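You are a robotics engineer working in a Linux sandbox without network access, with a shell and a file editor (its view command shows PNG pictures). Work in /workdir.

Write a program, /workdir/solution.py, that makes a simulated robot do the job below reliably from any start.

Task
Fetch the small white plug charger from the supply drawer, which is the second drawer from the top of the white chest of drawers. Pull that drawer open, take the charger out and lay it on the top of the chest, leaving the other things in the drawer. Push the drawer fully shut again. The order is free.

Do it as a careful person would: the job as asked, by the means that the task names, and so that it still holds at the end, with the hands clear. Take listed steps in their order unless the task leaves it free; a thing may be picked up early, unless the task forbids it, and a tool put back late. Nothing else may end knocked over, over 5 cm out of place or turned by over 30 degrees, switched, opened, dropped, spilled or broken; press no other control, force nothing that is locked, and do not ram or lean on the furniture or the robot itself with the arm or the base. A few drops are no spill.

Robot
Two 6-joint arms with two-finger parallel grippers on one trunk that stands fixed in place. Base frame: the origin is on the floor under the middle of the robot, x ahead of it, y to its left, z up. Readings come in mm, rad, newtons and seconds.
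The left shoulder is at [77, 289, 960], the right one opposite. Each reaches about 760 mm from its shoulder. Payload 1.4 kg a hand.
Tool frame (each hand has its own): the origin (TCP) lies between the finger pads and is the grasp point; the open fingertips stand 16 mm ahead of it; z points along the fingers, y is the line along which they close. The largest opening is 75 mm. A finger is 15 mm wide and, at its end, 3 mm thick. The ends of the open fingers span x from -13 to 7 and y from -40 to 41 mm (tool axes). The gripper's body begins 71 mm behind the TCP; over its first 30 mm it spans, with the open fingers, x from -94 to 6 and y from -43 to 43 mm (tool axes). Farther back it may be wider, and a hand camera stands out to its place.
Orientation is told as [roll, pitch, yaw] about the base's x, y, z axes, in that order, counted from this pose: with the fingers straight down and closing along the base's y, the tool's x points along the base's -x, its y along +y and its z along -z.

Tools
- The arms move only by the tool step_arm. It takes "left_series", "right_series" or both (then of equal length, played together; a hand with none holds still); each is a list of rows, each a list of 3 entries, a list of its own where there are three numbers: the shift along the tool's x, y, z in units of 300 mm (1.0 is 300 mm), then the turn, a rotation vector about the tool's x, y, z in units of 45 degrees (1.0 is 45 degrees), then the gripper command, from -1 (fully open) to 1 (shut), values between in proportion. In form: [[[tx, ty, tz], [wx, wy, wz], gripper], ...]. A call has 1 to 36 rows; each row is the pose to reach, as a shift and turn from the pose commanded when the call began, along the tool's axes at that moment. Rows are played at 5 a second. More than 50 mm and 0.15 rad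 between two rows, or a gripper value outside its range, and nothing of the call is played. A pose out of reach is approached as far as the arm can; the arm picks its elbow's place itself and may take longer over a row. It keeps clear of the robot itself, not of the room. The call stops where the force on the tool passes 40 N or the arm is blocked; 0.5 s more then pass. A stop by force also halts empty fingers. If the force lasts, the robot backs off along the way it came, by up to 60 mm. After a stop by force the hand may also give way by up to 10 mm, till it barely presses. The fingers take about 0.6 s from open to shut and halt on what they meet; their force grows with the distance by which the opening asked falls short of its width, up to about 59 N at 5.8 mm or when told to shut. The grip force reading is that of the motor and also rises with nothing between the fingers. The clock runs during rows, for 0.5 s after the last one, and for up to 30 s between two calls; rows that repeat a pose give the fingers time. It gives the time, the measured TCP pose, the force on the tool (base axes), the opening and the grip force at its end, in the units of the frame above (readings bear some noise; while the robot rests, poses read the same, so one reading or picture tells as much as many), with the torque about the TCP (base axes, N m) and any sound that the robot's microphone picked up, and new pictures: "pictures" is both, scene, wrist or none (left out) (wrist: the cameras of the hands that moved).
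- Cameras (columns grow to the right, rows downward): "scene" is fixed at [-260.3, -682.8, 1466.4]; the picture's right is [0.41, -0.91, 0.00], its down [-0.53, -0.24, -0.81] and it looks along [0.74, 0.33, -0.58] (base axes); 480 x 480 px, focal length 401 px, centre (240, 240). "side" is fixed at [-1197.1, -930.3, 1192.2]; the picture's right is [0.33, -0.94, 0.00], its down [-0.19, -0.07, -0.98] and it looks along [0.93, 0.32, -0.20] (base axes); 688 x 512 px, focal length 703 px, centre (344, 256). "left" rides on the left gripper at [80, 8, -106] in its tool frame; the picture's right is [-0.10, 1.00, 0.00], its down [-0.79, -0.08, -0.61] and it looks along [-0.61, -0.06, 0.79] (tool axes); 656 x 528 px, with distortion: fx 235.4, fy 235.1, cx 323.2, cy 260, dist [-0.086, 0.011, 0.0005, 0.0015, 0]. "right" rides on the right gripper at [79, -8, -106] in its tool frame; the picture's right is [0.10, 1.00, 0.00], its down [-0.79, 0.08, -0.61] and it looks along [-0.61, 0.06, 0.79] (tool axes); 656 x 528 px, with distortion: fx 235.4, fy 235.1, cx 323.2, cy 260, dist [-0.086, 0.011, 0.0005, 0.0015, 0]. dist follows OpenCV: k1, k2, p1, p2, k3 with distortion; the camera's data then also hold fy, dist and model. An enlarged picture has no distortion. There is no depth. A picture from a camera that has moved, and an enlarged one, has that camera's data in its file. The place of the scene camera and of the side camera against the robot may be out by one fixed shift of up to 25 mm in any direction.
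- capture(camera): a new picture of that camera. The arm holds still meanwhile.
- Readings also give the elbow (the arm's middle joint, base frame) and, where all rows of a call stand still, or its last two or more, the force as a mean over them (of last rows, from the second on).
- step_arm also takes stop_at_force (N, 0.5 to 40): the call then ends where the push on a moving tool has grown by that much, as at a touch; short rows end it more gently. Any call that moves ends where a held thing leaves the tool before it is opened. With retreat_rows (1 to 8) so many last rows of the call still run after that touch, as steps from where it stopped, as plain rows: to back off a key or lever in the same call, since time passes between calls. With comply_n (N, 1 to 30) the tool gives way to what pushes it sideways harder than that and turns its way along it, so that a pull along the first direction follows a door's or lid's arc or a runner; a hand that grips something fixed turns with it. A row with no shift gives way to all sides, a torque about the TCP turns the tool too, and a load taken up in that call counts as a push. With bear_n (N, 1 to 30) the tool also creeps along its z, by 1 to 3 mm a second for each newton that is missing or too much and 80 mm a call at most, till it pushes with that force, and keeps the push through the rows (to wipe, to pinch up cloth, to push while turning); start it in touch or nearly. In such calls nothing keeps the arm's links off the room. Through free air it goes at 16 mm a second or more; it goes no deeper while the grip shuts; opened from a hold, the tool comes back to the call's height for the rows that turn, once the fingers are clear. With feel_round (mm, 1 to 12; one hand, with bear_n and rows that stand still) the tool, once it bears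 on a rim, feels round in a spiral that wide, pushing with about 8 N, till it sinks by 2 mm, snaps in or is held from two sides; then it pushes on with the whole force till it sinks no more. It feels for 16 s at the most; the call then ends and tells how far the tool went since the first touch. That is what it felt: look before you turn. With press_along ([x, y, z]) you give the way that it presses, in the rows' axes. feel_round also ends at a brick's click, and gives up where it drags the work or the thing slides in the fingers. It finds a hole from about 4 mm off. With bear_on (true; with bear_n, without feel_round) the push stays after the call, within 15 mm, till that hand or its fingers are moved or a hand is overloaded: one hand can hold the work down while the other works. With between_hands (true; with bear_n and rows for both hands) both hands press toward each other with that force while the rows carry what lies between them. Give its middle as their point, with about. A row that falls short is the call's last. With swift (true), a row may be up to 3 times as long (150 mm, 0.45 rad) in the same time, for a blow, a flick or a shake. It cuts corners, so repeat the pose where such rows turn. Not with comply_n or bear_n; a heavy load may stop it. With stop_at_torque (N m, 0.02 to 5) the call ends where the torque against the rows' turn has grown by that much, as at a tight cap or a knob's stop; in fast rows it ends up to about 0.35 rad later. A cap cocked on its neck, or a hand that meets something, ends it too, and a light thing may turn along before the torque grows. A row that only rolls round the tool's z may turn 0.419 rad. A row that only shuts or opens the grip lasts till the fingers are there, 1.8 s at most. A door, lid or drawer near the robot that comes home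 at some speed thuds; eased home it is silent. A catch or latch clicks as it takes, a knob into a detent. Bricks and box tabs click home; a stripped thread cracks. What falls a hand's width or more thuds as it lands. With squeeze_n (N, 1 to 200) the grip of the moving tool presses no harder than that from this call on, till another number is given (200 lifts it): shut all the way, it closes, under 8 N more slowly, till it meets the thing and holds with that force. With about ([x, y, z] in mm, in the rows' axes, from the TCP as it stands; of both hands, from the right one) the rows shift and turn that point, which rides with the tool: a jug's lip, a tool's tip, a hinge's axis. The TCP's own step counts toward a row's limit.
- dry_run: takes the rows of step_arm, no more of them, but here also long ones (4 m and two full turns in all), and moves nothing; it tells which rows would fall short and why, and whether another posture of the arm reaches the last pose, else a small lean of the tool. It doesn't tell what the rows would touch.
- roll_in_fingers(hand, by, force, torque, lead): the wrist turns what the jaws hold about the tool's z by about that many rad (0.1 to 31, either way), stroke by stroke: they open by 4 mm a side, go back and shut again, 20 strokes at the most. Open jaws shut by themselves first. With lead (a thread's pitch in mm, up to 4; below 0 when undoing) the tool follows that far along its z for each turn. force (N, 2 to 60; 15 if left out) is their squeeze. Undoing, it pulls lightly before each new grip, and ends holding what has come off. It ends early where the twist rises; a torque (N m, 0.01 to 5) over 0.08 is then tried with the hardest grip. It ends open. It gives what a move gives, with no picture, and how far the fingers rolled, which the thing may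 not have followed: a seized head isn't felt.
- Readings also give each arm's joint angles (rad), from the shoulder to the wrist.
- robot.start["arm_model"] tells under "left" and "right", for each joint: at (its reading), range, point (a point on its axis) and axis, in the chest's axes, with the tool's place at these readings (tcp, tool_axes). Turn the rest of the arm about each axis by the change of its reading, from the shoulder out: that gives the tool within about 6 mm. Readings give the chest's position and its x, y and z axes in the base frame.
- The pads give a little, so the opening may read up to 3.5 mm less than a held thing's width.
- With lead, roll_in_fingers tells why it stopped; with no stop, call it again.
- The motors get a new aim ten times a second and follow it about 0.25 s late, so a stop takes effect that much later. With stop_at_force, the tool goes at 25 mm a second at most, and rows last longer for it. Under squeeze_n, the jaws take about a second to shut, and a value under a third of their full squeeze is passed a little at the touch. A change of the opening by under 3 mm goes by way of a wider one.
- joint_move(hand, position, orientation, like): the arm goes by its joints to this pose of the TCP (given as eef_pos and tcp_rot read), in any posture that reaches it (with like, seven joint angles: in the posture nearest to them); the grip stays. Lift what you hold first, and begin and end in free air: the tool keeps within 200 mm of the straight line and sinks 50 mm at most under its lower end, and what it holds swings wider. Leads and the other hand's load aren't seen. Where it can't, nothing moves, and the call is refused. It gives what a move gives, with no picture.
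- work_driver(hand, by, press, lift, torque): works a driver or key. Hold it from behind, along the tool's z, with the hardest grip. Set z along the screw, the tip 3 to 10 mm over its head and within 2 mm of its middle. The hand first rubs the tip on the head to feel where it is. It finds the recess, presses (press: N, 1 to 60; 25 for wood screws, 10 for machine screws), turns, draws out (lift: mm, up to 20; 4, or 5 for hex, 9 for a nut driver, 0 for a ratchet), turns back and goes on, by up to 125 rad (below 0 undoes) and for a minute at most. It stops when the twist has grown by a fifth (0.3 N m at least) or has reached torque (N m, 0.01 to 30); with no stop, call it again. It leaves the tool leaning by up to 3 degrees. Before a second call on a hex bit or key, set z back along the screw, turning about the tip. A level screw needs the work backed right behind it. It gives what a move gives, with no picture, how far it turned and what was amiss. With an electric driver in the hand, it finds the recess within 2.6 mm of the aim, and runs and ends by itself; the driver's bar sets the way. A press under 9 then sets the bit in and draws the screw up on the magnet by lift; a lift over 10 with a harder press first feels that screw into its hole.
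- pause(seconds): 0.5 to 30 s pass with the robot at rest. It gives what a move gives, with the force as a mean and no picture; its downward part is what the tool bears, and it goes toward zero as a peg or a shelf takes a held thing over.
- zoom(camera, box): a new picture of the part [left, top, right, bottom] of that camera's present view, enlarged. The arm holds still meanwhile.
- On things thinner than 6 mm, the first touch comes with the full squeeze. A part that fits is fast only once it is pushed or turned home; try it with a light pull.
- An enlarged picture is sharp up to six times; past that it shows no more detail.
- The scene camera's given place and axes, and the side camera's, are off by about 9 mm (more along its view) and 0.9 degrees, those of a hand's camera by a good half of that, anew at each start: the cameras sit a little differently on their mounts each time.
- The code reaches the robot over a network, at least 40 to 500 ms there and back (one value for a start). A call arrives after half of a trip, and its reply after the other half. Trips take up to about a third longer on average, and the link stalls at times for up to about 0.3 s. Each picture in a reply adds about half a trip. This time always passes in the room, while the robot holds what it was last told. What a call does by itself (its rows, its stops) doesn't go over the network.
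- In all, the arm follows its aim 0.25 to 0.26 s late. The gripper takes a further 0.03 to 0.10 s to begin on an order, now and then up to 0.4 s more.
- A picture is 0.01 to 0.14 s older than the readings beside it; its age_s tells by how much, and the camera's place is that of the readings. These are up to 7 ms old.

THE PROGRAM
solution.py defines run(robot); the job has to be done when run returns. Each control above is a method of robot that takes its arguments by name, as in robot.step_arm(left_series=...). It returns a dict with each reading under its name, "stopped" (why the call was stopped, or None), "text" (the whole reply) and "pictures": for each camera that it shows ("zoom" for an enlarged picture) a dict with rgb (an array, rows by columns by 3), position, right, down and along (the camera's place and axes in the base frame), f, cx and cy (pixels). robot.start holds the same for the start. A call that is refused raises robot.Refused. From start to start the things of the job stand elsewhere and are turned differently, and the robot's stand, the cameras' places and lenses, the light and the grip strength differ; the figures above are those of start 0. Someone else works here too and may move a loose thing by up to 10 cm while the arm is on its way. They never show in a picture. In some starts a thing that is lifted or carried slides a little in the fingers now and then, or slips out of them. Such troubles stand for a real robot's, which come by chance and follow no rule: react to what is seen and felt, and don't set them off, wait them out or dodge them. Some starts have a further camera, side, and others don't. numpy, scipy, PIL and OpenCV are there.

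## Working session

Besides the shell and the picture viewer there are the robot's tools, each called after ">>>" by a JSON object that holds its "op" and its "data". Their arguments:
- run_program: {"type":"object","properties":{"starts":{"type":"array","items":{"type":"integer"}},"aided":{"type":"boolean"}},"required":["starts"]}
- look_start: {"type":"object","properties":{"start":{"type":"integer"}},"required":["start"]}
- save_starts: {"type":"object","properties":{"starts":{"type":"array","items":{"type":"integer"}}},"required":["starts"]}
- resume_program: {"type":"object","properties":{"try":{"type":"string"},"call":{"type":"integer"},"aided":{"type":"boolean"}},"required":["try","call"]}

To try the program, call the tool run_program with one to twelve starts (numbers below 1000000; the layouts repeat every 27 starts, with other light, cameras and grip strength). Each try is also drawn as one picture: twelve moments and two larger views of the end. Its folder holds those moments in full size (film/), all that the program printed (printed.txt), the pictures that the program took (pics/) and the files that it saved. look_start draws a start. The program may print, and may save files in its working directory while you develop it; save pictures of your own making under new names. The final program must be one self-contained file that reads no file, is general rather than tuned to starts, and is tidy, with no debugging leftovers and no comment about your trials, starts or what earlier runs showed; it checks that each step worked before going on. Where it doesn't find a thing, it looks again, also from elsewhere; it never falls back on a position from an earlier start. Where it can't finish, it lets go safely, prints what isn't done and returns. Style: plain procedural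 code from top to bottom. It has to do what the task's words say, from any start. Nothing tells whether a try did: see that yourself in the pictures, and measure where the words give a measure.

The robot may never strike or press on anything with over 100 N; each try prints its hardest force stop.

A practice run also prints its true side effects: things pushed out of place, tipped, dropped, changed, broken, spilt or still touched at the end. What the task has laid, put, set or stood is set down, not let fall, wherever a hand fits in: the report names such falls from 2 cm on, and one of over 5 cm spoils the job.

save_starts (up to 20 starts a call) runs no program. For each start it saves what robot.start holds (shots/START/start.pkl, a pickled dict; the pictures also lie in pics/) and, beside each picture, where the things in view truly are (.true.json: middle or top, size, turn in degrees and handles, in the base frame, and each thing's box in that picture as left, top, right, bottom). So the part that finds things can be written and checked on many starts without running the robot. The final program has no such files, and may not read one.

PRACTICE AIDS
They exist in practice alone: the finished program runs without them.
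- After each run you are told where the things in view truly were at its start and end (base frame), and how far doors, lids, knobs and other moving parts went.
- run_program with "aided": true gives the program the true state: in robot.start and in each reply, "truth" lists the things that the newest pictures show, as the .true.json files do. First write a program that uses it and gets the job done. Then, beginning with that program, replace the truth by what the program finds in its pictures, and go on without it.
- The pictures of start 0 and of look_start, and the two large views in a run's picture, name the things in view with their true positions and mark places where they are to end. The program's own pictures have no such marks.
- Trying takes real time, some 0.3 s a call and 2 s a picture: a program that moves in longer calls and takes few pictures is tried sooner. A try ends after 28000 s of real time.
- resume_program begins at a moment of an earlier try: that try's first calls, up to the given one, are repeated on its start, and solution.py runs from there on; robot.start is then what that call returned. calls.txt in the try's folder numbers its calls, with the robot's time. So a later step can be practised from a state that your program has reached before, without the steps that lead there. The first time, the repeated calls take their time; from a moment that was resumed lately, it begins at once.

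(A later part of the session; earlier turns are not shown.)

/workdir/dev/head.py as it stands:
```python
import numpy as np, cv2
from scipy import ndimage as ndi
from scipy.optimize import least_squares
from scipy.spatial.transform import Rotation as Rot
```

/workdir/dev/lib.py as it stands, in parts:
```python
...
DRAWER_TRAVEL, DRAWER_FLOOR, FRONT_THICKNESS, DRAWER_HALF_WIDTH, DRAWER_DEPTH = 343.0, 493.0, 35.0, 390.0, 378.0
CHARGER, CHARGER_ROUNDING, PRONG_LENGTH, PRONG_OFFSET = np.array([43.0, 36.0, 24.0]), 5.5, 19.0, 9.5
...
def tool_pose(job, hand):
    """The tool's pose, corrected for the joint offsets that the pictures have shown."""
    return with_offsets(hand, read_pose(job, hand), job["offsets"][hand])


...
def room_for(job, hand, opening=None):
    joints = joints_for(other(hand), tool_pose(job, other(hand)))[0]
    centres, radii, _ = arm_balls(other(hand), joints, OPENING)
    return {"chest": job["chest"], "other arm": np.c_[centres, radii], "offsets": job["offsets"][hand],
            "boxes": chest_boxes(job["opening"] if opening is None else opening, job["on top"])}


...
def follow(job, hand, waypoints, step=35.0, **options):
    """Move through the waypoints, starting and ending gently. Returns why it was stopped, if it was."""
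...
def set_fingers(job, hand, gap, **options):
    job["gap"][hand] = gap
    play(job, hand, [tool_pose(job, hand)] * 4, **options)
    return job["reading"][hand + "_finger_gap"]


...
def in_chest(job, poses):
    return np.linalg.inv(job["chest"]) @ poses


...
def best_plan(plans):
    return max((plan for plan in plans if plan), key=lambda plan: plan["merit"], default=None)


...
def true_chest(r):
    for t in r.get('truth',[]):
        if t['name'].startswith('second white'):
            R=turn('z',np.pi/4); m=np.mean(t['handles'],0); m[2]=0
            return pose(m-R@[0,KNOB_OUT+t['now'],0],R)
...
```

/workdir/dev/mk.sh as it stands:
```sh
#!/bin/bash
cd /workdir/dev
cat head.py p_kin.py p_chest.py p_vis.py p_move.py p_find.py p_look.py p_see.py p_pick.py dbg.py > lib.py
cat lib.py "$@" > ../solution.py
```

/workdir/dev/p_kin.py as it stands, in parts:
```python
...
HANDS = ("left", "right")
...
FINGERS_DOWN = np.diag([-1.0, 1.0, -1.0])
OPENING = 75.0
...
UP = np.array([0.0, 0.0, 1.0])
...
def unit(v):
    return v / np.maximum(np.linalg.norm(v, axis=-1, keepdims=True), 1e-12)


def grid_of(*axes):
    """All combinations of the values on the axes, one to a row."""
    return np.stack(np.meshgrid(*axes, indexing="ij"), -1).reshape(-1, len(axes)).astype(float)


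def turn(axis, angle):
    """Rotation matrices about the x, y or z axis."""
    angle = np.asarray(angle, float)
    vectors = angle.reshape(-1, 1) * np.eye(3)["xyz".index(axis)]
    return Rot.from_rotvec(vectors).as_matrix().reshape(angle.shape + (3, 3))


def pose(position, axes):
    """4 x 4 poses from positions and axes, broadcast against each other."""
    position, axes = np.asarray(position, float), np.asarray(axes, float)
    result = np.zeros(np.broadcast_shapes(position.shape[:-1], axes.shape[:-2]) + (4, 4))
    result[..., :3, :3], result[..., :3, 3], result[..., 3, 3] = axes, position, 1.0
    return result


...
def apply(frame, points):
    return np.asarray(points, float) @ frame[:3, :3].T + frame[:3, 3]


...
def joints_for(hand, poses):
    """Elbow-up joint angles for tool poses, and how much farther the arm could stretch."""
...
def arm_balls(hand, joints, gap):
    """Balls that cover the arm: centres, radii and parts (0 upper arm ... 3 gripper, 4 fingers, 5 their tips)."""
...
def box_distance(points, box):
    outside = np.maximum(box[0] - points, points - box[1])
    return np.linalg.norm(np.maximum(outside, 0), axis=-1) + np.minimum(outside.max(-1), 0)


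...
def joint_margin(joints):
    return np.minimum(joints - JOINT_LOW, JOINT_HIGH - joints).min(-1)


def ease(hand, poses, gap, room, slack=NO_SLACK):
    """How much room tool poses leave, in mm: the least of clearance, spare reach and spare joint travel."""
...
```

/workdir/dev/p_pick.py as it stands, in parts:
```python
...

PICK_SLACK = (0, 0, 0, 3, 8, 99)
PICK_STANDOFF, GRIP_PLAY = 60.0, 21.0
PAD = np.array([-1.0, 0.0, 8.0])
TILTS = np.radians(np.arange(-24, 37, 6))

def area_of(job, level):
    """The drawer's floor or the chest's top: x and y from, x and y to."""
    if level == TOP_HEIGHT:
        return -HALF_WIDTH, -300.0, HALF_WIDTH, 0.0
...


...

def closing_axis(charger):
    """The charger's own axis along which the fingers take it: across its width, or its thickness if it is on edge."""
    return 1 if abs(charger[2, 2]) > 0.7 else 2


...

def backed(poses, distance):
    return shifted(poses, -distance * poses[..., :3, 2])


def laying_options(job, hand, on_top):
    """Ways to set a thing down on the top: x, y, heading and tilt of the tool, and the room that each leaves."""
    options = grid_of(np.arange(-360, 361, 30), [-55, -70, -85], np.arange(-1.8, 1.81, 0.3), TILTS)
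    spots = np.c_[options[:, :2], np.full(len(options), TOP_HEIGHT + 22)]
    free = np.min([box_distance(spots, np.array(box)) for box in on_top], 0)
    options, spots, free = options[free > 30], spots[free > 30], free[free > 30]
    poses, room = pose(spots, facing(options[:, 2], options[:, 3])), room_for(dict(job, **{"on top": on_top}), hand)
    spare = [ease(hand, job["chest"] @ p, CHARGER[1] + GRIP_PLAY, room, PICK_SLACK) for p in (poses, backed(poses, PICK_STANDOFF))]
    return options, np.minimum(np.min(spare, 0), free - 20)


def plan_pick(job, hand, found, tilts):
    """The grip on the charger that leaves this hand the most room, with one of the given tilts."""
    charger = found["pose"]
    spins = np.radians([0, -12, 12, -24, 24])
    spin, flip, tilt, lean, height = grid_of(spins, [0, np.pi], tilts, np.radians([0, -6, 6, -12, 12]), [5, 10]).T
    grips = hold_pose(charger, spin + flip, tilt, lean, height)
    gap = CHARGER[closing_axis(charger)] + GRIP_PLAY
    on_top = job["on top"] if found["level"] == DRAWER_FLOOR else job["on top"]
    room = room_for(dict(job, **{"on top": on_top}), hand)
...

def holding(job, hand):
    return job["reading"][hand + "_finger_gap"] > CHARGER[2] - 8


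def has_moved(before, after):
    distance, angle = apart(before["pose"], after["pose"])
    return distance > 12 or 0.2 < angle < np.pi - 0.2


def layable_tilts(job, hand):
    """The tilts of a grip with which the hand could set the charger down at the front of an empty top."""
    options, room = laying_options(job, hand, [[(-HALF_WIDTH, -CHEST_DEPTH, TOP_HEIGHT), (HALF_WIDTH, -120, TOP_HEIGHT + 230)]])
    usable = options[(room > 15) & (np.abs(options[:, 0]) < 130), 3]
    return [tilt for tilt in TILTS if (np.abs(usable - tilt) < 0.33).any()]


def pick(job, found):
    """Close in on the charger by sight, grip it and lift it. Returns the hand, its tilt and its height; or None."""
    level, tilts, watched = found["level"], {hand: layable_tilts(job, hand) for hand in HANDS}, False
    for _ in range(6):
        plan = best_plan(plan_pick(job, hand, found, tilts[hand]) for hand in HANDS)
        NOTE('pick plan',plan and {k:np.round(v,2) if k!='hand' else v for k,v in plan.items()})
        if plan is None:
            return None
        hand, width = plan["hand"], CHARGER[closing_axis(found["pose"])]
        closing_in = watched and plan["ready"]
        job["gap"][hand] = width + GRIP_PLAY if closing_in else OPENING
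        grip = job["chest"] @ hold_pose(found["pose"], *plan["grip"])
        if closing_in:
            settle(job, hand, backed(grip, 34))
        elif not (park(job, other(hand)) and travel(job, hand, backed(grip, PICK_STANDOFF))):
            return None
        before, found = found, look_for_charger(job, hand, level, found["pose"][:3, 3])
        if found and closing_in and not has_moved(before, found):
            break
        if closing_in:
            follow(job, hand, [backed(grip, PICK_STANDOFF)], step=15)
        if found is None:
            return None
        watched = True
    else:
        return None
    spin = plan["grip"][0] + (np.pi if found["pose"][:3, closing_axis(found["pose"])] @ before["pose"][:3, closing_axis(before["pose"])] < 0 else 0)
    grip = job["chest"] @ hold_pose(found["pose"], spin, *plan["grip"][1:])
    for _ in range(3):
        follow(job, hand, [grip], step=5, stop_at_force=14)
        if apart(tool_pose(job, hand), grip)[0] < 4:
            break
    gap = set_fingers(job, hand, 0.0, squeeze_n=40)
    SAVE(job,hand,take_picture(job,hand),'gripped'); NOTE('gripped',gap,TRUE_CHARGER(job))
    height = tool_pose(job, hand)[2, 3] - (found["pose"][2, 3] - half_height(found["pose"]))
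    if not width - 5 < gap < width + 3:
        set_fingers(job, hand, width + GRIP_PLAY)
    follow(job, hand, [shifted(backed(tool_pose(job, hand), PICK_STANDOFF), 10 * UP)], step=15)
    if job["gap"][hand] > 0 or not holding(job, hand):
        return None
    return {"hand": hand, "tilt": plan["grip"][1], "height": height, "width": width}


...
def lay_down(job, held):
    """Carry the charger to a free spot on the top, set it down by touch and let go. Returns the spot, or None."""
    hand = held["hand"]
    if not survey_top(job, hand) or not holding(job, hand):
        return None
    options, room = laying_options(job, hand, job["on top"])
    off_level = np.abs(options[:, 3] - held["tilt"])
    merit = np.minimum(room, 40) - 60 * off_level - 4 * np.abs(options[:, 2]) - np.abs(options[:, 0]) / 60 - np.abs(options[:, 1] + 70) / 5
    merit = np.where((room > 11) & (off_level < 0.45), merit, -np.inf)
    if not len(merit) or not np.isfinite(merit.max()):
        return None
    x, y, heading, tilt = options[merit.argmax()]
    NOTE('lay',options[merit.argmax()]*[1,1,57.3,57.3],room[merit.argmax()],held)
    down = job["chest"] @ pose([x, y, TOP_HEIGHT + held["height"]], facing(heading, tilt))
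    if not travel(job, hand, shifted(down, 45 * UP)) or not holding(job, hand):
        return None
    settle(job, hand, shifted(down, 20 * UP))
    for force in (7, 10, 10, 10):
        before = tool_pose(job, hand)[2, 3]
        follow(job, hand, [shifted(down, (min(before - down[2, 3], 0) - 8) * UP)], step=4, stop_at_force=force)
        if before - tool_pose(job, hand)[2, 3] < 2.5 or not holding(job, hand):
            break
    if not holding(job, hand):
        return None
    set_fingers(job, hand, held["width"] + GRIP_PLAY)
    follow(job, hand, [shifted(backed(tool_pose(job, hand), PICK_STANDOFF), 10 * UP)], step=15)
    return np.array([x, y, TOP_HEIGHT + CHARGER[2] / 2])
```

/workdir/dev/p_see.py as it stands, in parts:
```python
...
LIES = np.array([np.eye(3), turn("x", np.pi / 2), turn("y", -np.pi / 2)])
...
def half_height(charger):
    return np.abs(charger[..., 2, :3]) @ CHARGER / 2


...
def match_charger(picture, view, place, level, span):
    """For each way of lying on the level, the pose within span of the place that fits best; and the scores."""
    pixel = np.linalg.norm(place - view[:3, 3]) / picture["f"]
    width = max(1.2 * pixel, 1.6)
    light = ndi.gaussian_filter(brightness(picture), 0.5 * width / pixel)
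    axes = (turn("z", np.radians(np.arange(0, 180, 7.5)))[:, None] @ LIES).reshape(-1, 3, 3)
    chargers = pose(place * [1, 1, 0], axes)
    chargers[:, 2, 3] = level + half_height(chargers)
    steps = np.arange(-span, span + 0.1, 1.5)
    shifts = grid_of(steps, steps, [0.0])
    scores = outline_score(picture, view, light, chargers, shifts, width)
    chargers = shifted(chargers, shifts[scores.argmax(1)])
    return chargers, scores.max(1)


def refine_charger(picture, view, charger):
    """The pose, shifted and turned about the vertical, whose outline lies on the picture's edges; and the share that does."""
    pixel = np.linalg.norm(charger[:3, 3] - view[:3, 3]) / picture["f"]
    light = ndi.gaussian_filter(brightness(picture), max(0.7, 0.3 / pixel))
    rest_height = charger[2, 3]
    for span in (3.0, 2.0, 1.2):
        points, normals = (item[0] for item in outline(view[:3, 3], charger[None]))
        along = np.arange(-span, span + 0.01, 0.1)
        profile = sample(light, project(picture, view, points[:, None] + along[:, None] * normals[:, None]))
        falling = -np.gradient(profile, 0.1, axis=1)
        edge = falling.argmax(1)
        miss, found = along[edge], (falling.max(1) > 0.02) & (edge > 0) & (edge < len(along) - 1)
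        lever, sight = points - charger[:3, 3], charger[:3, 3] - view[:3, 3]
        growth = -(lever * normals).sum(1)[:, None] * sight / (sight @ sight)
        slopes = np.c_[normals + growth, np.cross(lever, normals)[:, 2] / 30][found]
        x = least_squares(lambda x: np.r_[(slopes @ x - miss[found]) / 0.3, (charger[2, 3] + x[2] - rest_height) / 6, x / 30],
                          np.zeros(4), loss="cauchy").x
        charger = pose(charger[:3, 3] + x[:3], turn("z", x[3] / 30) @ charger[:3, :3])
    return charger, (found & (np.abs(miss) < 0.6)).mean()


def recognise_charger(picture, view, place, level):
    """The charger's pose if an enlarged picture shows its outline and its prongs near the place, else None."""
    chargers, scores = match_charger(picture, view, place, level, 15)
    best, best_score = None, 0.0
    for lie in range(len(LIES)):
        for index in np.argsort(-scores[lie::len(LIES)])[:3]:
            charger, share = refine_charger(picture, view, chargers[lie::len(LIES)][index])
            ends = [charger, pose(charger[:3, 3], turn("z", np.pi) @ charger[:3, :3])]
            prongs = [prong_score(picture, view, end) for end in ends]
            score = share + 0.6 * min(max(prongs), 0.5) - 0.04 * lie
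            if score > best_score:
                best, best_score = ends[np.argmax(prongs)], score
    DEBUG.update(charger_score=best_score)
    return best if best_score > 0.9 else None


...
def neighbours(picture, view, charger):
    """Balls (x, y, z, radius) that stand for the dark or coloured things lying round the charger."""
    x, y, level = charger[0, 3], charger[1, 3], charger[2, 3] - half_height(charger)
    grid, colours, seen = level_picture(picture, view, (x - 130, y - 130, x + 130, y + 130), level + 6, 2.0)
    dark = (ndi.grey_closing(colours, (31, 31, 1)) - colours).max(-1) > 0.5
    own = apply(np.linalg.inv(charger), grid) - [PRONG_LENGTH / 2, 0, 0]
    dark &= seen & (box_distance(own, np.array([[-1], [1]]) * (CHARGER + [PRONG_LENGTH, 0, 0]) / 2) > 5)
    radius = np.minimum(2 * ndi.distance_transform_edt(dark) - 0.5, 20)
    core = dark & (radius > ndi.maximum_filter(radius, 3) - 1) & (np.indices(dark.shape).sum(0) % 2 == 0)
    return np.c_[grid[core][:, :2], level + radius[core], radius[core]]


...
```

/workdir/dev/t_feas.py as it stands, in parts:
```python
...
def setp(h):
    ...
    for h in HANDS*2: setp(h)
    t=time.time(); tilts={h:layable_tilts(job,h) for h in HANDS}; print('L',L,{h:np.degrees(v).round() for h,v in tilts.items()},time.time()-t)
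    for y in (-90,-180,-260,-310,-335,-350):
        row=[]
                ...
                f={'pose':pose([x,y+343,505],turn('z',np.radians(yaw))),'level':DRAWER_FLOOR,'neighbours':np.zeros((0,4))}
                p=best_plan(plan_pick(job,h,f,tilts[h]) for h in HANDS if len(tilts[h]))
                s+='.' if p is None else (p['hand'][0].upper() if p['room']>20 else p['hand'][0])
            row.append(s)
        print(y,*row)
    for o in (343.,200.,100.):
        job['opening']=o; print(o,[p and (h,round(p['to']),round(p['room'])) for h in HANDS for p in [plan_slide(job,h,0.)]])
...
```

```bash
cd /workdir/dev; python - <<'E'
s=open('p_see.py').read()
s=s.replace('''    shifts = grid_of(steps, steps, [0.0])
''','''    sight = unit(place - view[:3, 3])
    first = unit(np.cross(sight, [0.6, 0.8, 0.0]))
    shifts = grid_of(steps, steps) @ np.array([first, np.cross(sight, first)])
''')
s=s.replace("def refine_charger(picture, view, charger):","def refine_charger(picture, view, charger, level):").replace("rest_height = charger[2, 3]","rest_height = level + half_height(charger)")
s=s.replace("chargers[lie::len(LIES)][index])","chargers[lie::len(LIES)][index], level)")
s=s.replace("(x - 130, y - 130, x + 130, y + 130)","(x - 200, y - 200, x + 200, y + 200)")
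open('p_see.py','w').write(s)
s=open('p_pick.py').read()
s=s.replace("TILTS = np.radians(np.arange(-24, 37, 6))","SPANS = CHARGER + [PRONG_LENGTH, 0, 0]\nTILTS = np.radians(np.arange(-24, 49, 6))")
a=s.index('def closing_axis'); b=s.index('def backed')
s=s[:a]+'''def ready_gap(axis):
    return min(SPANS[axis] + GRIP_PLAY, OPENING)


def hold_pose(charger, axis, spin, tilt, lean, height):
    """Tool poses that close along one of the charger's axes: spun about the vertical, tilted about that axis,
    leaning along it, with the lowest fingertip that high over the ground. End to end, a pad takes the nearer prong."""
    heading = np.arctan2(charger[1, axis], charger[0, axis]) - np.pi / 2
    axes = turn("z", heading + spin) @ turn("x", lean) @ turn("y", -np.asarray(tilt)) @ FINGERS_DOWN
    place = charger[:3, 3] - axes @ PAD
    if axis == 0:
        nearer = -np.sign(axes[..., 2] @ charger[:3, 1] + 1e-6)[..., None]
        place += PRONG_LENGTH / 2 * charger[:3, 0] + nearer * PRONG_OFFSET * charger[:3, 1]
    tips = grid_of([-8, 7], np.array([-0.5, 0.5]) * ready_gap(axis), [16])
    place[..., 2] = charger[2, 3] - CHARGER[2] / 2 + height - (axes[..., 2, :] @ tips.T).min(-1)
    return pose(place, axes)


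'''+s[b:]
s=s.replace("np.arange(-1.8, 1.81, 0.3), TILTS)","np.arange(-1.8, 1.81, 0.3), np.radians(np.arange(-24, 61, 6)))")
a=s.index('def plan_pick'); b=s.index('def holding')
s=s[:a]+'''def plan_pick(job, hand, found, axis, tilts):
    """The grip along an axis of the charger, with one of the given tilts, that leaves this hand the most room."""
    charger, gap = found["pose"], ready_gap(axis)
    spins, leans, heights = ([0, -12, 12, -24, 24], [0, -6, 6, -12, 12, -17, 17], [4, 9]) if axis else ([0], [0], [4])
    options = grid_of(np.radians(spins), [0, np.pi], tilts, np.radians(leans), heights)
    spin, flip, tilt, lean, height = options[options[:, 4] + 50 * np.abs(options[:, 3]) < 19].T
    grips, room = hold_pose(charger, axis, spin + flip, tilt, lean, height), room_for(job, hand)
    spare = np.min([ease(hand, job["chest"] @ backed(grips, d), gap, room, PICK_SLACK) for d in (0, PICK_STANDOFF)], 0)
    if not (spare > 11).any():
        return None
    fingers = [(x, side * (gap / 2 + y), z) for side in (-1, 1) for x, y, z in
               ((-8, -6, 16), (7, -6, 16), (-8, 3, 16), (7, 3, 16), (-22, 4, 1), (-36, 8, -14), (7, 8, -14), (-60, 12, -35))]
    points = np.array(fingers + [(93, 0, -124)]) @ np.swapaxes(grips[:, :3, :3], 1, 2) + grips[:, None, :3, 3]
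    balls = np.vstack([found["neighbours"], [0, 0, 0, 0]])
    beside = (cdist(points.reshape(-1, 3), balls[:, :3]) - balls[:, 3]).min(1).reshape(len(grips), -1)
    spare = np.minimum(spare, beside[:, -1] - 15)
    if found["level"] == DRAWER_FLOOR:
        spare = np.minimum(spare, 10 - box_distance(points[:, :-1, :2], np.reshape(area_of(job, DRAWER_FLOOR), (2, 2))).max(1))
    now = in_chest(job, tool_pose(job, hand))
    ready = ((np.linalg.norm(backed(grips, PICK_STANDOFF)[:, :3, 3] - now[:3, 3], axis=1) < 20)
             & (Rot.from_matrix(now[:3, :3].T @ grips[:, :3, :3]).magnitude() < 0.25))
    merit = (np.minimum(spare, 28) + 1.5 * np.minimum(beside.min(1), 6) + 6 * ready - 0.8 * height
             - 10 * np.abs(tilt - 0.1) - 25 * np.abs(spin) - 45 * np.abs(lean) - 22 * (axis == 0))
    k = np.where(spare > 11, merit, -np.inf).argmax()
    grip = (axis, spin[k] + flip[k], tilt[k], lean[k], height[k])
    return {"merit": merit[k], "hand": hand, "grip": grip, "ready": ready[k],'room':spare[k],'beside':beside[k].min()} if spare[k] > 11 else None


def closing_axes(charger):
    """The charger's own axes along which the fingers may take it."""
    return (1, 0) if abs(charger[2, 2]) > 0.7 else (2,)


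'''+s[b:]
s=s.replace('plan_pick(job, hand, found, tilts[hand]) for hand in HANDS)','plan_pick(job, hand, found, axis, tilts[hand])\n                         for hand in HANDS if tilts[hand] for axis in closing_axes(found["pose"]))')
s=s.replace('''hand, width = plan["hand"], CHARGER[closing_axis(found["pose"])]''','''hand, axis = plan["hand"], plan["grip"][0]''')
s=s.replace('''job["gap"][hand] = width + GRIP_PLAY if closing_in else OPENING''','''job["gap"][hand] = ready_gap(axis) if closing_in else OPENING''')
a=s.index('    spin = plan["grip"][0] +'); b=s.index('    for _ in range(3):\n        follow(job, hand, [grip]')
s=s[:a]+'''    grip = job["chest"] @ hold_pose(found["pose"], *plan["grip"])
'''+s[b:]
s=s.replace("return distance > 12 or 0.2 < angle < np.pi - 0.2","return distance > 12 or angle > 0.2")
s=s.replace('''    if not width - 5 < gap < width + 3:
        set_fingers(job, hand, width + GRIP_PLAY)''','''    if not CHARGER[axis] - 5 < gap < SPANS[axis] + 3:
        set_fingers(job, hand, ready_gap(axis))''')
s=s.replace('''"tilt": plan["grip"][1], "height": height, "width": width}''','''"tilt": plan["grip"][2], "height": height, "axis": axis}''')
s=s.replace('held["width"] + GRIP_PLAY','ready_gap(held["axis"])')
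s=s.replace('''        watched = True
''','''        if plan["grip"][2] > 0.45:
            found["neighbours"] = before["neighbours"]
        watched = True
''')
s=s.replace("(room > 15) & (np.abs(options[:, 0]) < 130)","(room > 15) & (np.abs(options[:, 0]) < 200)")
open('p_pick.py','w').write(s)
s=open('head.py').read()
s=s.replace("from scipy.spatial.transform","from scipy.spatial.distance import cdist\nfrom scipy.spatial.transform")
open('head.py','w').write(s)
s=open('t_feas.py').read()
s=s.replace("p=best_plan(plan_pick(job,h,f,tilts[h]) for h in HANDS if len(tilts[h]))","p=best_plan(plan_pick(job,h,f,a,tilts[h]) for h in HANDS if len(tilts[h]) for a in (1,0))")
s=s.replace("s+='.' if p is None else (p['hand'][0].upper() if p['room']>20 else p['hand'][0])","c='.' if p is None else p['hand'][0] if p['grip'][0] else 'e'; s+=c.upper() if p and p['room']>20 else c")
s=s.replace("{h:np.degrees(v).round() for h,v in tilts.items()}","{h:len(v) for h,v in tilts.items()}").replace("(-90,-180,-260,-310,-335,-350)","(-90,-180,-260,-300,-320,-335,-350)")
s=s[:s.index("    for o in (343.")]
open('t_feas.py','w').write(s)
E
./mk.sh p_main.py; python t_feas.py 0 2 > /tmp/a & python t_feas.py 10 13 > /tmp/b; wait; paste /tmp/a /tmp/b
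```

```text
L 0 {'left': 3, 'right': 13} 1.5364909172058105	L 10 {'left': 3, 'right': 13} 1.380500316619873
-90 RRRRRR RRRRRR RRRRRR RRRRRR LLrr.L	-90 RRRRRR RRRRRR RRRRRR RRRR.R Lll..L
-180 RRRRRR RRRRRR RRRRRR RRRRRR LRRELL	-180 RRRRRR RRRRRR RRRRRR LRRrRL LLeELL
-260 RRRRrR RRRRRR RRLRRR RRLRRR RRLLLL	-260 RRRRRR RRRRRR RRLRRR RRLLLR LELlLL
-300 RRRRRR RRRRRR RRLRRR RrlLLR rELllr	-300 RRRRRR RRRRRR RRLLRR RLLLlr .ellll
-320 RRrrrr rRrrrr rrlrrr rellrr rellll	-320 rRrrrr rRrrrr rrlrlr relllr ......
-335 rr.r.. rr.r.. e..r.. e..... ......	-335 rr.r.. rr.r.. e..r.. ...... ......
-350 ...... ...... ...... ...... ......	-350 ...... ...... ...... ...... ......
L 2 {'left': 0, 'right': 11} 1.5145478248596191	L 13 {'left': 0, 'right': 7} 1.8698134422302246
-90 RRRRRR RRRRRR RRRRRR RRRRrr Rrrr.r	-90 ...... rRr... RRRR.R RRRr.R RRRR.R
-180 RRRRRR RRRRRR RRRRRR RRRRRR RRRERR	-180 rRRrRR RRRReR RRRRRR RRRRRR RRRrRR
-260 RRRRRR RRRRRR RRRRRR RRRRRR RReeRr	-260 rRRrEr rRRRRR RRRRRR RRRRRR RRRRRR
-300 RRRRRR RRRRRR RRRRRR RRRRrR r.e.rr	-300 rrrre. rrrRrr RrRRRr RrRRRR RRRRRR
-320 RRrrre RRrrrr rrrrrr rerrrr ......	-320 ...... .rrrre Errrre Eerrrr rrrrrr
-335 rr.r.. rr.r.. e..r.. ...... ......	-335 ...... ...... e..r.. e..r.. e..r..
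-350 ...... ...... ...... ...... ......	-350 ...... ...... ...... ...... ......
```

```bash
cd /workdir/dev; cat > t_why.py <<'E'
from t_feas import *
def why(L,x,y,yaw,hand='right',axis=1,tilts=np.arange(0,61,6),leans=(0,-6,6,-12,12,-17,17),spins=(0,-12,12,-24,24)):
    job['chest']=true_chest(L); job['opening']=343.
    for h in HANDS*2: setp(h)
    c=pose([x,y+343,505],turn('z',np.radians(yaw))); O=grid_of(spins,[0,180],tilts,leans); R=np.radians(O)
    G=hold_pose(c,axis,R[:,0]+R[:,1],R[:,2],R[:,3],4.); room=room_for(job,hand)
    e=np.min([ease(hand,job['chest']@backed(G,d),ready_gap(axis),room,PICK_SLACK) for d in (0,60)],0)
    print('--',L,x,y,yaw,hand,axis)
    for k in np.argsort(-e)[:3]:
        J,sp=joints_for(hand,job['chest']@G[k]); C,r,part=arm_balls(hand,J,ready_gap(axis)); Cc=apply(np.linalg.inv(job['chest']),C)
        D=np.array([box_distance(Cc,b)-r for b in room['boxes']]); D[:,part==5]=99
        o=np.argsort(D.ravel())[:4]; Ti=np.linalg.inv(G[k])
        print(O[k],round(e[k],1),'reach',round(sp),'jm',round(joint_margin(J),2),[(int(i//len(r)),int(part[i%len(r)]),tuple(int(v) for v in apply(Ti,Cc[i%len(r)]).round()),round(float(D.flat[i]))) for i in o])
if __name__=='__main__':
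    why(6,20,-340,65); why(6,20,-340,65,'left'); why(13,155,-332,130);why(13,155,-332,130,axis=0); why(0,60,-350,0,axis=0); why(0,60,-350,90)
E
python t_why.py
```

```text
-- 6 20 -340 65 right 1
[ 24. 180.  48.  -6.] 6.3 reach 109 jm 0.54 [(0, 4, (-85, -43, -64), -2), (0, 3, (-83, 31, -84), 3), (0, 3, (-83, 0, -84), 3), (0, 3, (-83, -31, -84), 4)]
[ 24. 180.  48.   0.] 6.3 reach 126 jm 0.55 [(0, 3, (-83, 31, -84), 3), (0, 3, (-83, 0, -84), 4), (0, 3, (-83, -31, -84), 4), (0, 4, (-85, 42, -64), 5)]
[ 24. 180.  48.   6.] 6.2 reach 144 jm 0.56 [(0, 4, (-85, 42, -64), -2), (0, 3, (-83, 31, -84), 3), (0, 3, (-83, 0, -84), 4), (0, 3, (-83, -31, -84), 5)]
-- 6 20 -340 65 left 1
[-12. 180.  54.  17.] -0.4 reach 17 jm 0.17 [(0, 4, (-85, 42, -64), -5), (4, 3, (93, 0, -124), 1), (0, 3, (-83, 31, -84), 14), (0, 4, (-44, 42, -62), 26)]
[ 24. 180.  54. -17.] -1.3 reach 16 jm 0.16 [(4, 3, (93, 0, -124), 1), (0, 4, (-85, -42, -64), 2), (0, 3, (-83, 0, -84), 16), (0, 3, (-83, -31, -84), 16)]
[  0. 180.  54.  17.] -1.8 reach 19 jm 0.18 [(0, 4, (-85, 43, -64), -3), (4, 3, (93, 0, -124), 1), (0, 3, (-83, 31, -84), 16), (0, 3, (-83, 0, -84), 29)]
-- 13 155 -332 130 right 1
[-24. 180.  48.  -6.] 6.3 reach 165 jm 0.52 [(0, 4, (-85, -42, -64), -2), (0, 3, (-83, -31, -84), 6), (4, 3, (93, 0, -124), 14), (0, 3, (-83, 0, -84), 15)]
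[-24. 180.  48.   0.] 5.8 reach 171 jm 0.48 [(0, 3, (-83, -31, -84), 3), (0, 4, (-85, -42, -64), 5), (4, 3, (93, 0, -124), 11), (0, 3, (-83, 0, -84), 11)]
[-24. 180.  54. -17.] 4.5 reach 154 jm 0.48 [(4, 3, (93, 0, -124), 1), (0, 4, (-85, -42, -64), 7), (0, 3, (-83, -31, -84), 25), (4, 4, (0, 37, -38), 30)]
-- 13 155 -332 130 right 0
[ 24. 180.  48.   0.] 13.1 reach 104 jm 0.53 [(0, 4, (-85, 52, -64), 5), (0, 3, (-83, 31, -84), 10), (4, 3, (93, 0, -124), 11), (0, 3, (-83, 0, -84), 24)]
[ 24. 180.  48.  17.] 12.5 reach 156 jm 0.57 [(0, 4, (-85, 52, -64), 5), (4, 3, (93, 0, -124), 20), (0, 3, (-83, 31, -84), 26), (0, 4, (-44, 52, -62), 31)]
[ 24. 180.  48.  12.] 8.0 reach 143 jm 0.57 [(0, 4, (-85, 52, -64), 0), (4, 3, (93, 0, -124), 18), (0, 3, (-83, 31, -84), 21), (0, 4, (-44, 52, -62), 32)]
-- 0 60 -350 0 right 0
[12.  0. 54. 17.] 7.1 reach 147 jm 0.48 [(4, 3, (93, 0, -124), 4), (0, 3, (-83, -31, -84), 4), (0, 4, (-85, 51, -64), 5), (0, 3, (-83, 0, -84), 8)]
[ 0.  0. 54. 17.] 7.1 reach 129 jm 0.5 [(0, 4, (-85, 51, -64), 1), (4, 3, (93, 0, -124), 4), (0, 3, (-83, 31, -84), 16), (0, 3, (-83, 0, -84), 16)]
[  0.   0.  54. -17.] 7.1 reach 35 jm 0.33 [(0, 4, (-85, -51, -64), 1), (4, 3, (93, 0, -124), 4), (0, 3, (-83, -31, -84), 16), (0, 3, (-83, 0, -84), 16)]
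-- 0 60 -350 90 right 1
[  0. 180.  54. -12.] 1.9 reach 58 jm 0.41 [(0, 4, (-85, -42, -64), -6), (4, 3, (93, 0, -124), -1), (0, 3, (-83, -31, -84), 6), (0, 3, (-83, 0, -84), 6)]
[  0. 180.  54.  12.] 1.9 reach 123 jm 0.5 [(0, 4, (-85, 43, -64), -6), (4, 3, (93, 0, -124), -1), (0, 3, (-83, 31, -84), 6), (0, 3, (-83, 0, -84), 6)]
[-12. 180.  54.  12.] 1.4 reach 93 jm 0.48 [(0, 4, (-85, 42, -64), -7), (4, 3, (93, 0, -124), -1), (0, 3, (-83, 31, -84), 5), (0, 3, (-83, 0, -84), 11)]
```

```bash
cd /workdir/dev; python - <<'E'
s=open('p_pick.py').read()
s=s.replace("PICK_SLACK = (0, 0, 0, 3, 8, 99)","PICK_SLACK = (0, 0, 0, 6, 8, 99)")
s=s.replace("def hold_pose(charger, axis, spin, tilt, lean, height):","def hold_pose(charger, axis, spin, tilt, lean, height, short):")
s=s.replace('''leaning along it, with the lowest fingertip that high over the ground. End to end, a pad takes the nearer prong."""''','''leaning along it, with the lowest fingertip that high over the ground and that short of the charger's middle."""''')
a=s.index("    place = charger[:3, 3] - axes @ PAD"); b=s.index("    tips = grid_of([-8, 7]")
s=s[:a]+'''    along = np.cross(UP, charger[:3, axis])
    place = charger[:3, 3] - axes @ PAD - (np.sign(axes[..., 2] @ along + 1e-6) * short)[..., None] * along
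    place += (SPANS - CHARGER)[axis] / 2 * charger[:3, 0]
'''+s[b:]
s=s.replace('''    spins, leans, heights = ([0, -12, 12, -24, 24], [0, -6, 6, -12, 12, -17, 17], [4, 9]) if axis else ([0], [0], [4])
    options = grid_of(np.radians(spins), [0, np.pi], tilts, np.radians(leans), heights)
    spin, flip, tilt, lean, height = options[options[:, 4] + 50 * np.abs(options[:, 3]) < 19].T
    grips, room = hold_pose(charger, axis, spin + flip, tilt, lean, height), room_for(job, hand)''','''    if axis == 0:
        options = grid_of([0], [0, np.pi], tilts, [0], [4], [PRONG_OFFSET])
    else:
        options = grid_of(np.radians([0, -12, 12, -24, 24]), [0, np.pi], tilts, np.radians([0, -6, 6, -12, 12, -17, 17]), [4, 9], [0, 11])
    spin, flip, tilt, lean, height, short = options[options[:, 4] + 50 * np.abs(options[:, 3]) < 19].T
    grips, room = hold_pose(charger, axis, spin + flip, tilt, lean, height, short), room_for(job, hand)''')
s=s.replace("- 45 * np.abs(lean) - 22 * (axis == 0))","- 45 * np.abs(lean) - 0.4 * short - 20 * (axis == 0))")
s=s.replace("lean[k], height[k])","lean[k], height[k], short[k])")
s=s.replace("spare = np.minimum(spare, 10 - box_distance(points[:, :-1, :2], np.reshape(area_of(job, DRAWER_FLOOR), (2, 2))).max(1))","spare = np.minimum(spare, 11 - box_distance(points[:, :-1, :2], np.reshape(area_of(job, DRAWER_FLOOR), (2, 2))).max(1))")
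open('p_pick.py','w').write(s)
s=open('t_feas.py').read()
s=s.replace("(-90,-180,-260,-300,-320,-335,-350)","(-300,-320,-335,-342,-350)")
open('t_feas.py','w').write(s)
E
./mk.sh p_main.py; python t_feas.py 0 > /tmp/a & python t_feas.py 13 > /tmp/b; wait; paste /tmp/a /tmp/b
```

```text
L 0 {'left': 3, 'right': 13} 1.7041049003601074	L 13 {'left': 0, 'right': 7} 2.2271668910980225
-300 RRRRRR RRRRRR RRLRRR RLLLLR RELLlr	-300 rrRre. rrRRrr RRRRRr RrRRRR RRRRRR
-320 RRrrrr rRrRrr rRlRrr relllr reLlll	-320 rr.r.. errrre ErrRre ErrRrr rrrRrr
-335 RRrrr. RRrrr. errrr. e.lll. ..lll.	-335 ...... ..rrr. e.rrr. e.rrr. e.rrr.
-342 rrrr.. rrrrr. e.rrr. ...ll. ......	-342 ...... ..rr.. e.rrr. e.rrr. e.rrr.
-350 ...... ...... ...... ...... ......	-350 ...... ...... ...... ...... ......
```

>>> {"op": "run_program", "data": {"starts": [0,6], "aided": true}}

```text
start 0: the program crashed; ended at 62 s after 28 calls; force stops 0; side effects: none; picture: runs/010_start0/film.png
truly, at the start (base frame, mm): second white chest drawer middle [526.0, -314.0, 527.0], slid to 0.0 (shut 0.0, open 343.0); white chest top top [573.0, -361.0, 820.0], turned -135.0 degrees; measuring jug middle [551.0, -325.0, 892.0], turned -115.0 degrees; tea towel middle [327.0, -467.0, 823.0], its own corners [[465.0, -437.0, 821.0], [461.0, -431.0, 823.0], [456.0, -438.0, 824.0], [457.0, -442.0, 825.0]], 27% lying open; top white chest drawer middle [527.0, -315.0, 696.0], slid to 0.0 (shut 0.0, open 343.0)
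truly, at the end (base frame, mm): second white chest drawer middle [284.0, -71.0, 527.0], slid to 343.0 (shut 0.0, open 343.0); plug charger middle [335.0, -82.0, 505.0], turned -61.0 degrees; white chest top top [573.0, -361.0, 820.0], turned -135.0 degrees; hex key middle [274.0, -168.0, 496.0], turned 136.0 degrees; torch middle [193.0, -220.0, 516.0], turned 135.0 degrees; top white chest drawer middle [527.0, -315.0, 696.0], slid to 0.0 (shut 0.0, open 343.0); hex key middle [345.0, -245.0, 496.0], turned 129.0 degrees; hex key middle [202.0, -91.0, 496.0], turned 143.0 degrees; tea towel middle [327.0, -467.0, 823.0], its own corners [[465.0, -437.0, 821.0], [461.0, -431.0, 823.0], [456.0, -438.0, 824.0], [457.0, -442.0, 825.0]], 27% lying open; pen middle [405.0, -50.0, 498.0], turned 141.0 degrees; measuring jug middle [551.0, -325.0, 892.0], turned -115.0 degrees; stubby screwdriver middle [151.0, -305.0, 510.0], turned 133.0 degrees; pencil middle [461.0, 48.0, 497.0], turned 143.0 degrees; flat screwdriver middle [66.0, -347.0, 509.0], turned 131.0 degrees
truly, parts that move: second white chest drawer slides from 0 (shut) to 343 (open) mm: 0 at the start, 0 to 343 on the way, 343 at the end; top white chest drawer slides from 0 (shut) to 343 (open) mm: 0 at the start, 0 to 0 on the way, 0 at the end; third white chest drawer slides from 0 (shut) to 343 (open) mm: 0 at the start, 0 to 0 on the way, 0 at the end
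Traceback (most recent call last):
numpy._core._exceptions._UFuncOutputCastingError: Cannot cast ufunc 'multiply' output from dtype('float64') to dtype('bool') with casting rule 'same_kind'

During handling of the above exception, another exception occurred:

Traceback (most recent call last):
  File "solution.py", line 1324, in run
    elif not fetch_charger(job):
             ~~~~~~~~~~~~~^^^^^
  File "solution.py", line 1301, in fetch_charger
    held, near = pick(job, found), found["pose"][:3, 3]
                 ~~~~^^^^^^^^^^^^
  File "solution.py", line 1176, in pick
    NOTE('pick plan',plan and {k:np.round(v,2) if k!='hand' else v for k,v in plan.items()})
                                 ~~~~~~~~^^^^^
numpy._core._exceptions._UFuncOutputCastingError: Cannot cast ufunc 'multiply' output from dtype('float64') to dtype('bool') with casting rule 'same_kind'

start 6: the program crashed; ended at 56 s after 25 calls; force stops 0; side effects: none; picture: runs/010_start6/film.png
truly, at the start (base frame, mm): second white chest drawer middle [526.0, -314.0, 527.0], slid to 0.0 (shut 0.0, open 343.0); white chest top top [573.0, -361.0, 820.0], turned -135.0 degrees; measuring jug middle [551.0, -325.0, 892.0], turned -115.0 degrees; tea towel middle [327.0, -467.0, 823.0], its own corners [[465.0, -437.0, 821.0], [461.0, -431.0, 823.0], [456.0, -438.0, 824.0], [457.0, -442.0, 825.0]], 27% lying open; top white chest drawer middle [527.0, -315.0, 696.0], slid to 0.0 (shut 0.0, open 343.0)
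truly, at the end (base frame, mm): second white chest drawer middle [284.0, -72.0, 527.0], slid to 342.8 (shut 0.0, open 343.0); plug charger middle [431.0, -185.0, 505.0], turned 110.0 degrees; white chest top top [573.0, -361.0, 820.0], turned -135.0 degrees; pen middle [398.0, -57.0, 498.0], turned 141.0 degrees; hex key middle [267.0, -175.0, 496.0], turned 136.0 degrees; hex key middle [195.0, -98.0, 496.0], turned 143.0 degrees; pencil middle [461.0, 48.0, 497.0], turned 143.0 degrees; top white chest drawer middle [527.0, -315.0, 696.0], slid to 0.0 (shut 0.0, open 343.0); hex key middle [338.0, -252.0, 496.0], turned 129.0 degrees; tea towel middle [327.0, -467.0, 823.0], its own corners [[465.0, -437.0, 821.0], [461.0, -431.0, 823.0], [456.0, -438.0, 824.0], [457.0, -442.0, 825.0]], 27% lying open; torch middle [186.0, -227.0, 516.0], turned 135.0 degrees; measuring jug middle [551.0, -325.0, 892.0], turned -115.0 degrees; comb middle [546.0, 90.0, 495.0], turned 145.0 degrees; stubby screwdriver middle [144.0, -312.0, 510.0], turned 133.0 degrees
truly, parts that move: second white chest drawer slides from 0 (shut) to 343 (open) mm: 0 at the start, 0 to 343 on the way, 342.8 at the end; top white chest drawer slides from 0 (shut) to 343 (open) mm: 0 at the start, 0 to 0 on the way, 0 at the end; third white chest drawer slides from 0 (shut) to 343 (open) mm: 0 at the start, 0 to 0 on the way, 0 at the end
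Traceback (most recent call last):
numpy._core._exceptions._UFuncOutputCastingError: Cannot cast ufunc 'multiply' output from dtype('float64') to dtype('bool') with casting rule 'same_kind'

During handling of the above exception, another exception occurred:

Traceback (most recent call last):
  File "solution.py", line 1324, in run
    elif not fetch_charger(job):
             ~~~~~~~~~~~~~^^^^^
  File "solution.py", line 1301, in fetch_charger
    held, near = pick(job, found), found["pose"][:3, 3]
                 ~~~~^^^^^^^^^^^^
  File "solution.py", line 1176, in pick
    NOTE('pick plan',plan and {k:np.round(v,2) if k!='hand' else v for k,v in plan.items()})
                                 ~~~~~~~~^^^^^
numpy._core._exceptions._UFuncOutputCastingError: Cannot cast ufunc 'multiply' output from dtype('float64') to dtype('bool') with casting rule 'same_kind'
```

```bash
cd /workdir/dev; sed -i "s/np.round(v,2) if k!='hand' else v/np.round(np.array(v,float),2).tolist() if k!='hand' else v/" p_pick.py; ./mk.sh p_main.py; python -m pyflakes ../solution.py 2>&1 | head; wc -l ../solution.py
```

```text
python3.13: No module named pyflakes
1329 ../solution.py
```

>>> {"op": "run_program", "data": {"starts": [0], "aided": true}}

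```text
start 0: the program ran to its end; ended at 124 s after 56 calls; force stops 0; side effects: none; picture: runs/011_start0/film.png
truly, at the start (base frame, mm): second white chest drawer middle [526.0, -314.0, 527.0], slid to 0.0 (shut 0.0, open 343.0); white chest top top [573.0, -361.0, 820.0], turned -135.0 degrees; measuring jug middle [551.0, -325.0, 892.0], turned -115.0 degrees; tea towel middle [327.0, -467.0, 823.0], its own corners [[465.0, -437.0, 821.0], [461.0, -431.0, 823.0], [456.0, -438.0, 824.0], [457.0, -442.0, 825.0]], 27% lying open; top white chest drawer middle [527.0, -315.0, 696.0], slid to 0.0 (shut 0.0, open 343.0)
truly, at the end (base frame, mm): second white chest drawer middle [526.0, -314.0, 527.0], slid to -0.0 (shut 0.0, open 343.0); plug charger middle [586.0, -137.0, 832.0], turned 6.0 degrees; white chest top top [573.0, -361.0, 820.0], turned -135.0 degrees; tea towel middle [327.0, -467.0, 823.0], its own corners [[465.0, -437.0, 821.0], [461.0, -431.0, 823.0], [456.0, -438.0, 824.0], [457.0, -442.0, 825.0]], 27% lying open; measuring jug middle [551.0, -325.0, 892.0], turned -115.0 degrees
truly, parts that move: second white chest drawer slides from 0 (shut) to 343 (open) mm: 0 at the start, 0 to 343 on the way, -0 at the end; top white chest drawer slides from 0 (shut) to 343 (open) mm: 0 at the start, 0 to 0 on the way, 0 at the end; third white chest drawer slides from 0 (shut) to 343 (open) mm: 0 at the start, 0 to 0 on the way, 0 at the end
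```

```bash
cd /workdir/runs/011_start0; cat printed.txt; sed -n '/^opening/,$p' log.txt | sed 's/np.float64//g; s/array//g; s/stopped in row/ST/; s/(right hand): the force on the tool changed by as much as was asked//; s/(left hand): the force on the tool changed by as much as was asked//' | cut -c1-200
```

```text
opening 343.0 343.0
  l t57.1 n25 [ 308.   562.8 1026.6] err [-2.   2.6  1.1] 0.9 F [2.9, -0.2, 0.8] gap 74.8  
  r t60.6 n12 [-49.2 132.1 776.7] err [ 2.  -0.6  1.7] 0.6 F [1.8, 0.4, 1.7] gap 75.1  
charger [ 31.5 164.5 508. ] 1.3 (([ 31.6, 163.9, 501.2]), -106, 12) (([ 31.6, 161.8, 505. ]), -106.0, 0)
pick plan {'merit': 32.8, 'hand': 'right', 'grip': [1.0, 0.0, 0.0, 0.0, 4.0, 0.0], 'ready': 0.0, 'room': 36.89, 'beside': 24.07}
  r t66.4 n9 [ 30.5 169.1 570. ] err [-4.1  1.7  0.8] 0.8 F [-1.9, 0.4, 3.2] gap 75.1  
charger [ 31.6 163.9 501.2] 1.3 (([ 34.5, 161.9, 505.7]), -106, 12) (([ 31.6, 161.8, 505. ]), -106.0, 0)
pick plan {'merit': 29.45, 'hand': 'right', 'grip': [1.0, 0.0, 0.0, -0.1, 9.0, 0.0], 'ready': 1.0, 'room': 43.92, 'beside': 5.58}
  r t69.1 n4 [ 41.7 160.9 556.2] err [2.3 1.6 0.8] 0.6 F [-1.9, -0.6, 3.2] gap 57.0  
charger [ 34.5 161.9 505.7] 1.3 (([ 33.4, 162.1, 505.9]), -107, 12) (([ 31.6, 161.8, 505. ]), -106.0, 0)
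  r t72.5 n10 [ 33.1 163.6 522.3] err [-1.5 -0.5  0.5] 0.6 F [-1.8, -1.6, 3.4] gap 57.0  
  r t74.7 n4 [ 34.9 163.1 521.8] err [ 1.6  1.1 -0.5] 0.3 F [-2.3, -0.5, 3.6] gap 35.5  
gripped 35.5 (([ 31.6, 161.8, 505. ]), -106.0, 0)
  r t76.8 n7 [ 34.4 162.4 582.7] err [-5.6 -4.1 -8.7] 0.9 F [2.1, 0.2, -3.9] gap 35.5  
  r t82.0 n17 [  74.3   -4.8 1000.7] err [-0.7 -0.4 -4.3] 1.0 F [-4.2, -2.4, -4.2] gap 35.2  
lay [150.  -55.   51.6  24. ] 27.62 {'hand': 'right', 'tilt': (0.0), 'height': (27.8533044575928), 'axis': 1}
  r t86.1 n11 [149.  -57.  908.5] err [ 0.9 -2.1 15.7] 1.2 F [-3.4, -0.8, 0.2] gap 35.2  
  r t87.7 n5 [151.3 -56.4 870. ] err [1.9 0.  2.1] 0.3 F [0.8, 0.1, 1.1] gap 35.1  
  r t88.7 n10 [150.6 -54.4 868.6] err [-0.   0.9 28.8] 0.3 F [-11.8, -3.3, -2.0] gap 35.1 ST 2 ; the commanded pose now lies on the row's line, as far along as the tool got ["stopped in row 2 (right h
  r t90.3 n4 [151.1 -56.  869.3] err [ 1.5 -0.8  0.6] 0.3 F [0.5, 0.2, -0.3] gap 57.0  
  r t92.3 n7 [130.5 -43.5 922.5] err [  1.1  -2.9 -11.5] 1.0 F [1.7, -0.4, -1.9] gap 57.0  
charger [150. -55. 832.] 1.22 (([161.8, -61.5, 831.5]), -40, 12) (([160.2, -57.7, 832. ]), -39.0, 0)
plan {'merit': (28.0), 'hand': 'left', 'away': ([ 0, 35,  0]), 'to': (0.0), 'room': (31.222852811101696)} [345.   17.9 585. ]
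  r t97.3 n14 [-138.1  160.9 1031.8] err [-1.4  2.1  6.4] 1.0 F [0.8, 0.6, 2.2] gap 57.0  
  l t103.6 n22 [348.6 395.6 585.8] err [2.6 2.6 0.8] 0.5 F [-0.8, -0.6, 1.1] gap 0.1  
  l t105.0 n4 [344.  380.5 585.7] err [-0.4 -1.   0.7] 0.6 F [0.1, 1.1, 2.3] gap 0.1  
  l t108.8 n16 [341.4 219.1 579.6] err [-11.9   6.5  -5.7] 3.1 F [-4.9, 3.3, 5.3] gap 0.1  
  l t112.3 n15 [341.9  50.9 578. ] err [-8.   3.1 -7. ] 1.8 F [-13.5, 7.2, 8.8] gap 0.1  
  l t115.1 n14 [343.3  18.3 580.4] err [-11.9   8.4  -4.6] 1.8 F [6.9, -2.3, -4.3] gap 0.1 ST 11 ; the commanded pose now lies on the row's line, as far along as the tool got ['heard: click', "stopped
  l t116.5 n6 [343.2  19.  578.1] err [-12.5   8.8  -6.9] 1.5 F [4.6, -0.9, -3.5] gap 0.1 ST 4 ; the commanded pose now lies on the row's line, as far along as the tool got ["stopped in row 4 (left ha
slide felt 1.19 True
  l t118.1 n5 [340.3  56.3 573. ] err [-3.6 -0.6 -5.1] 0.5 F [7.9, -2.9, -8.8] gap 0.1  
  l t124.0 n24 [ 307.5  562.2 1022.8] err [-2.   1.8 -2.7] 1.5 F [2.0, 0.9, 0.2] gap 0.1  
```

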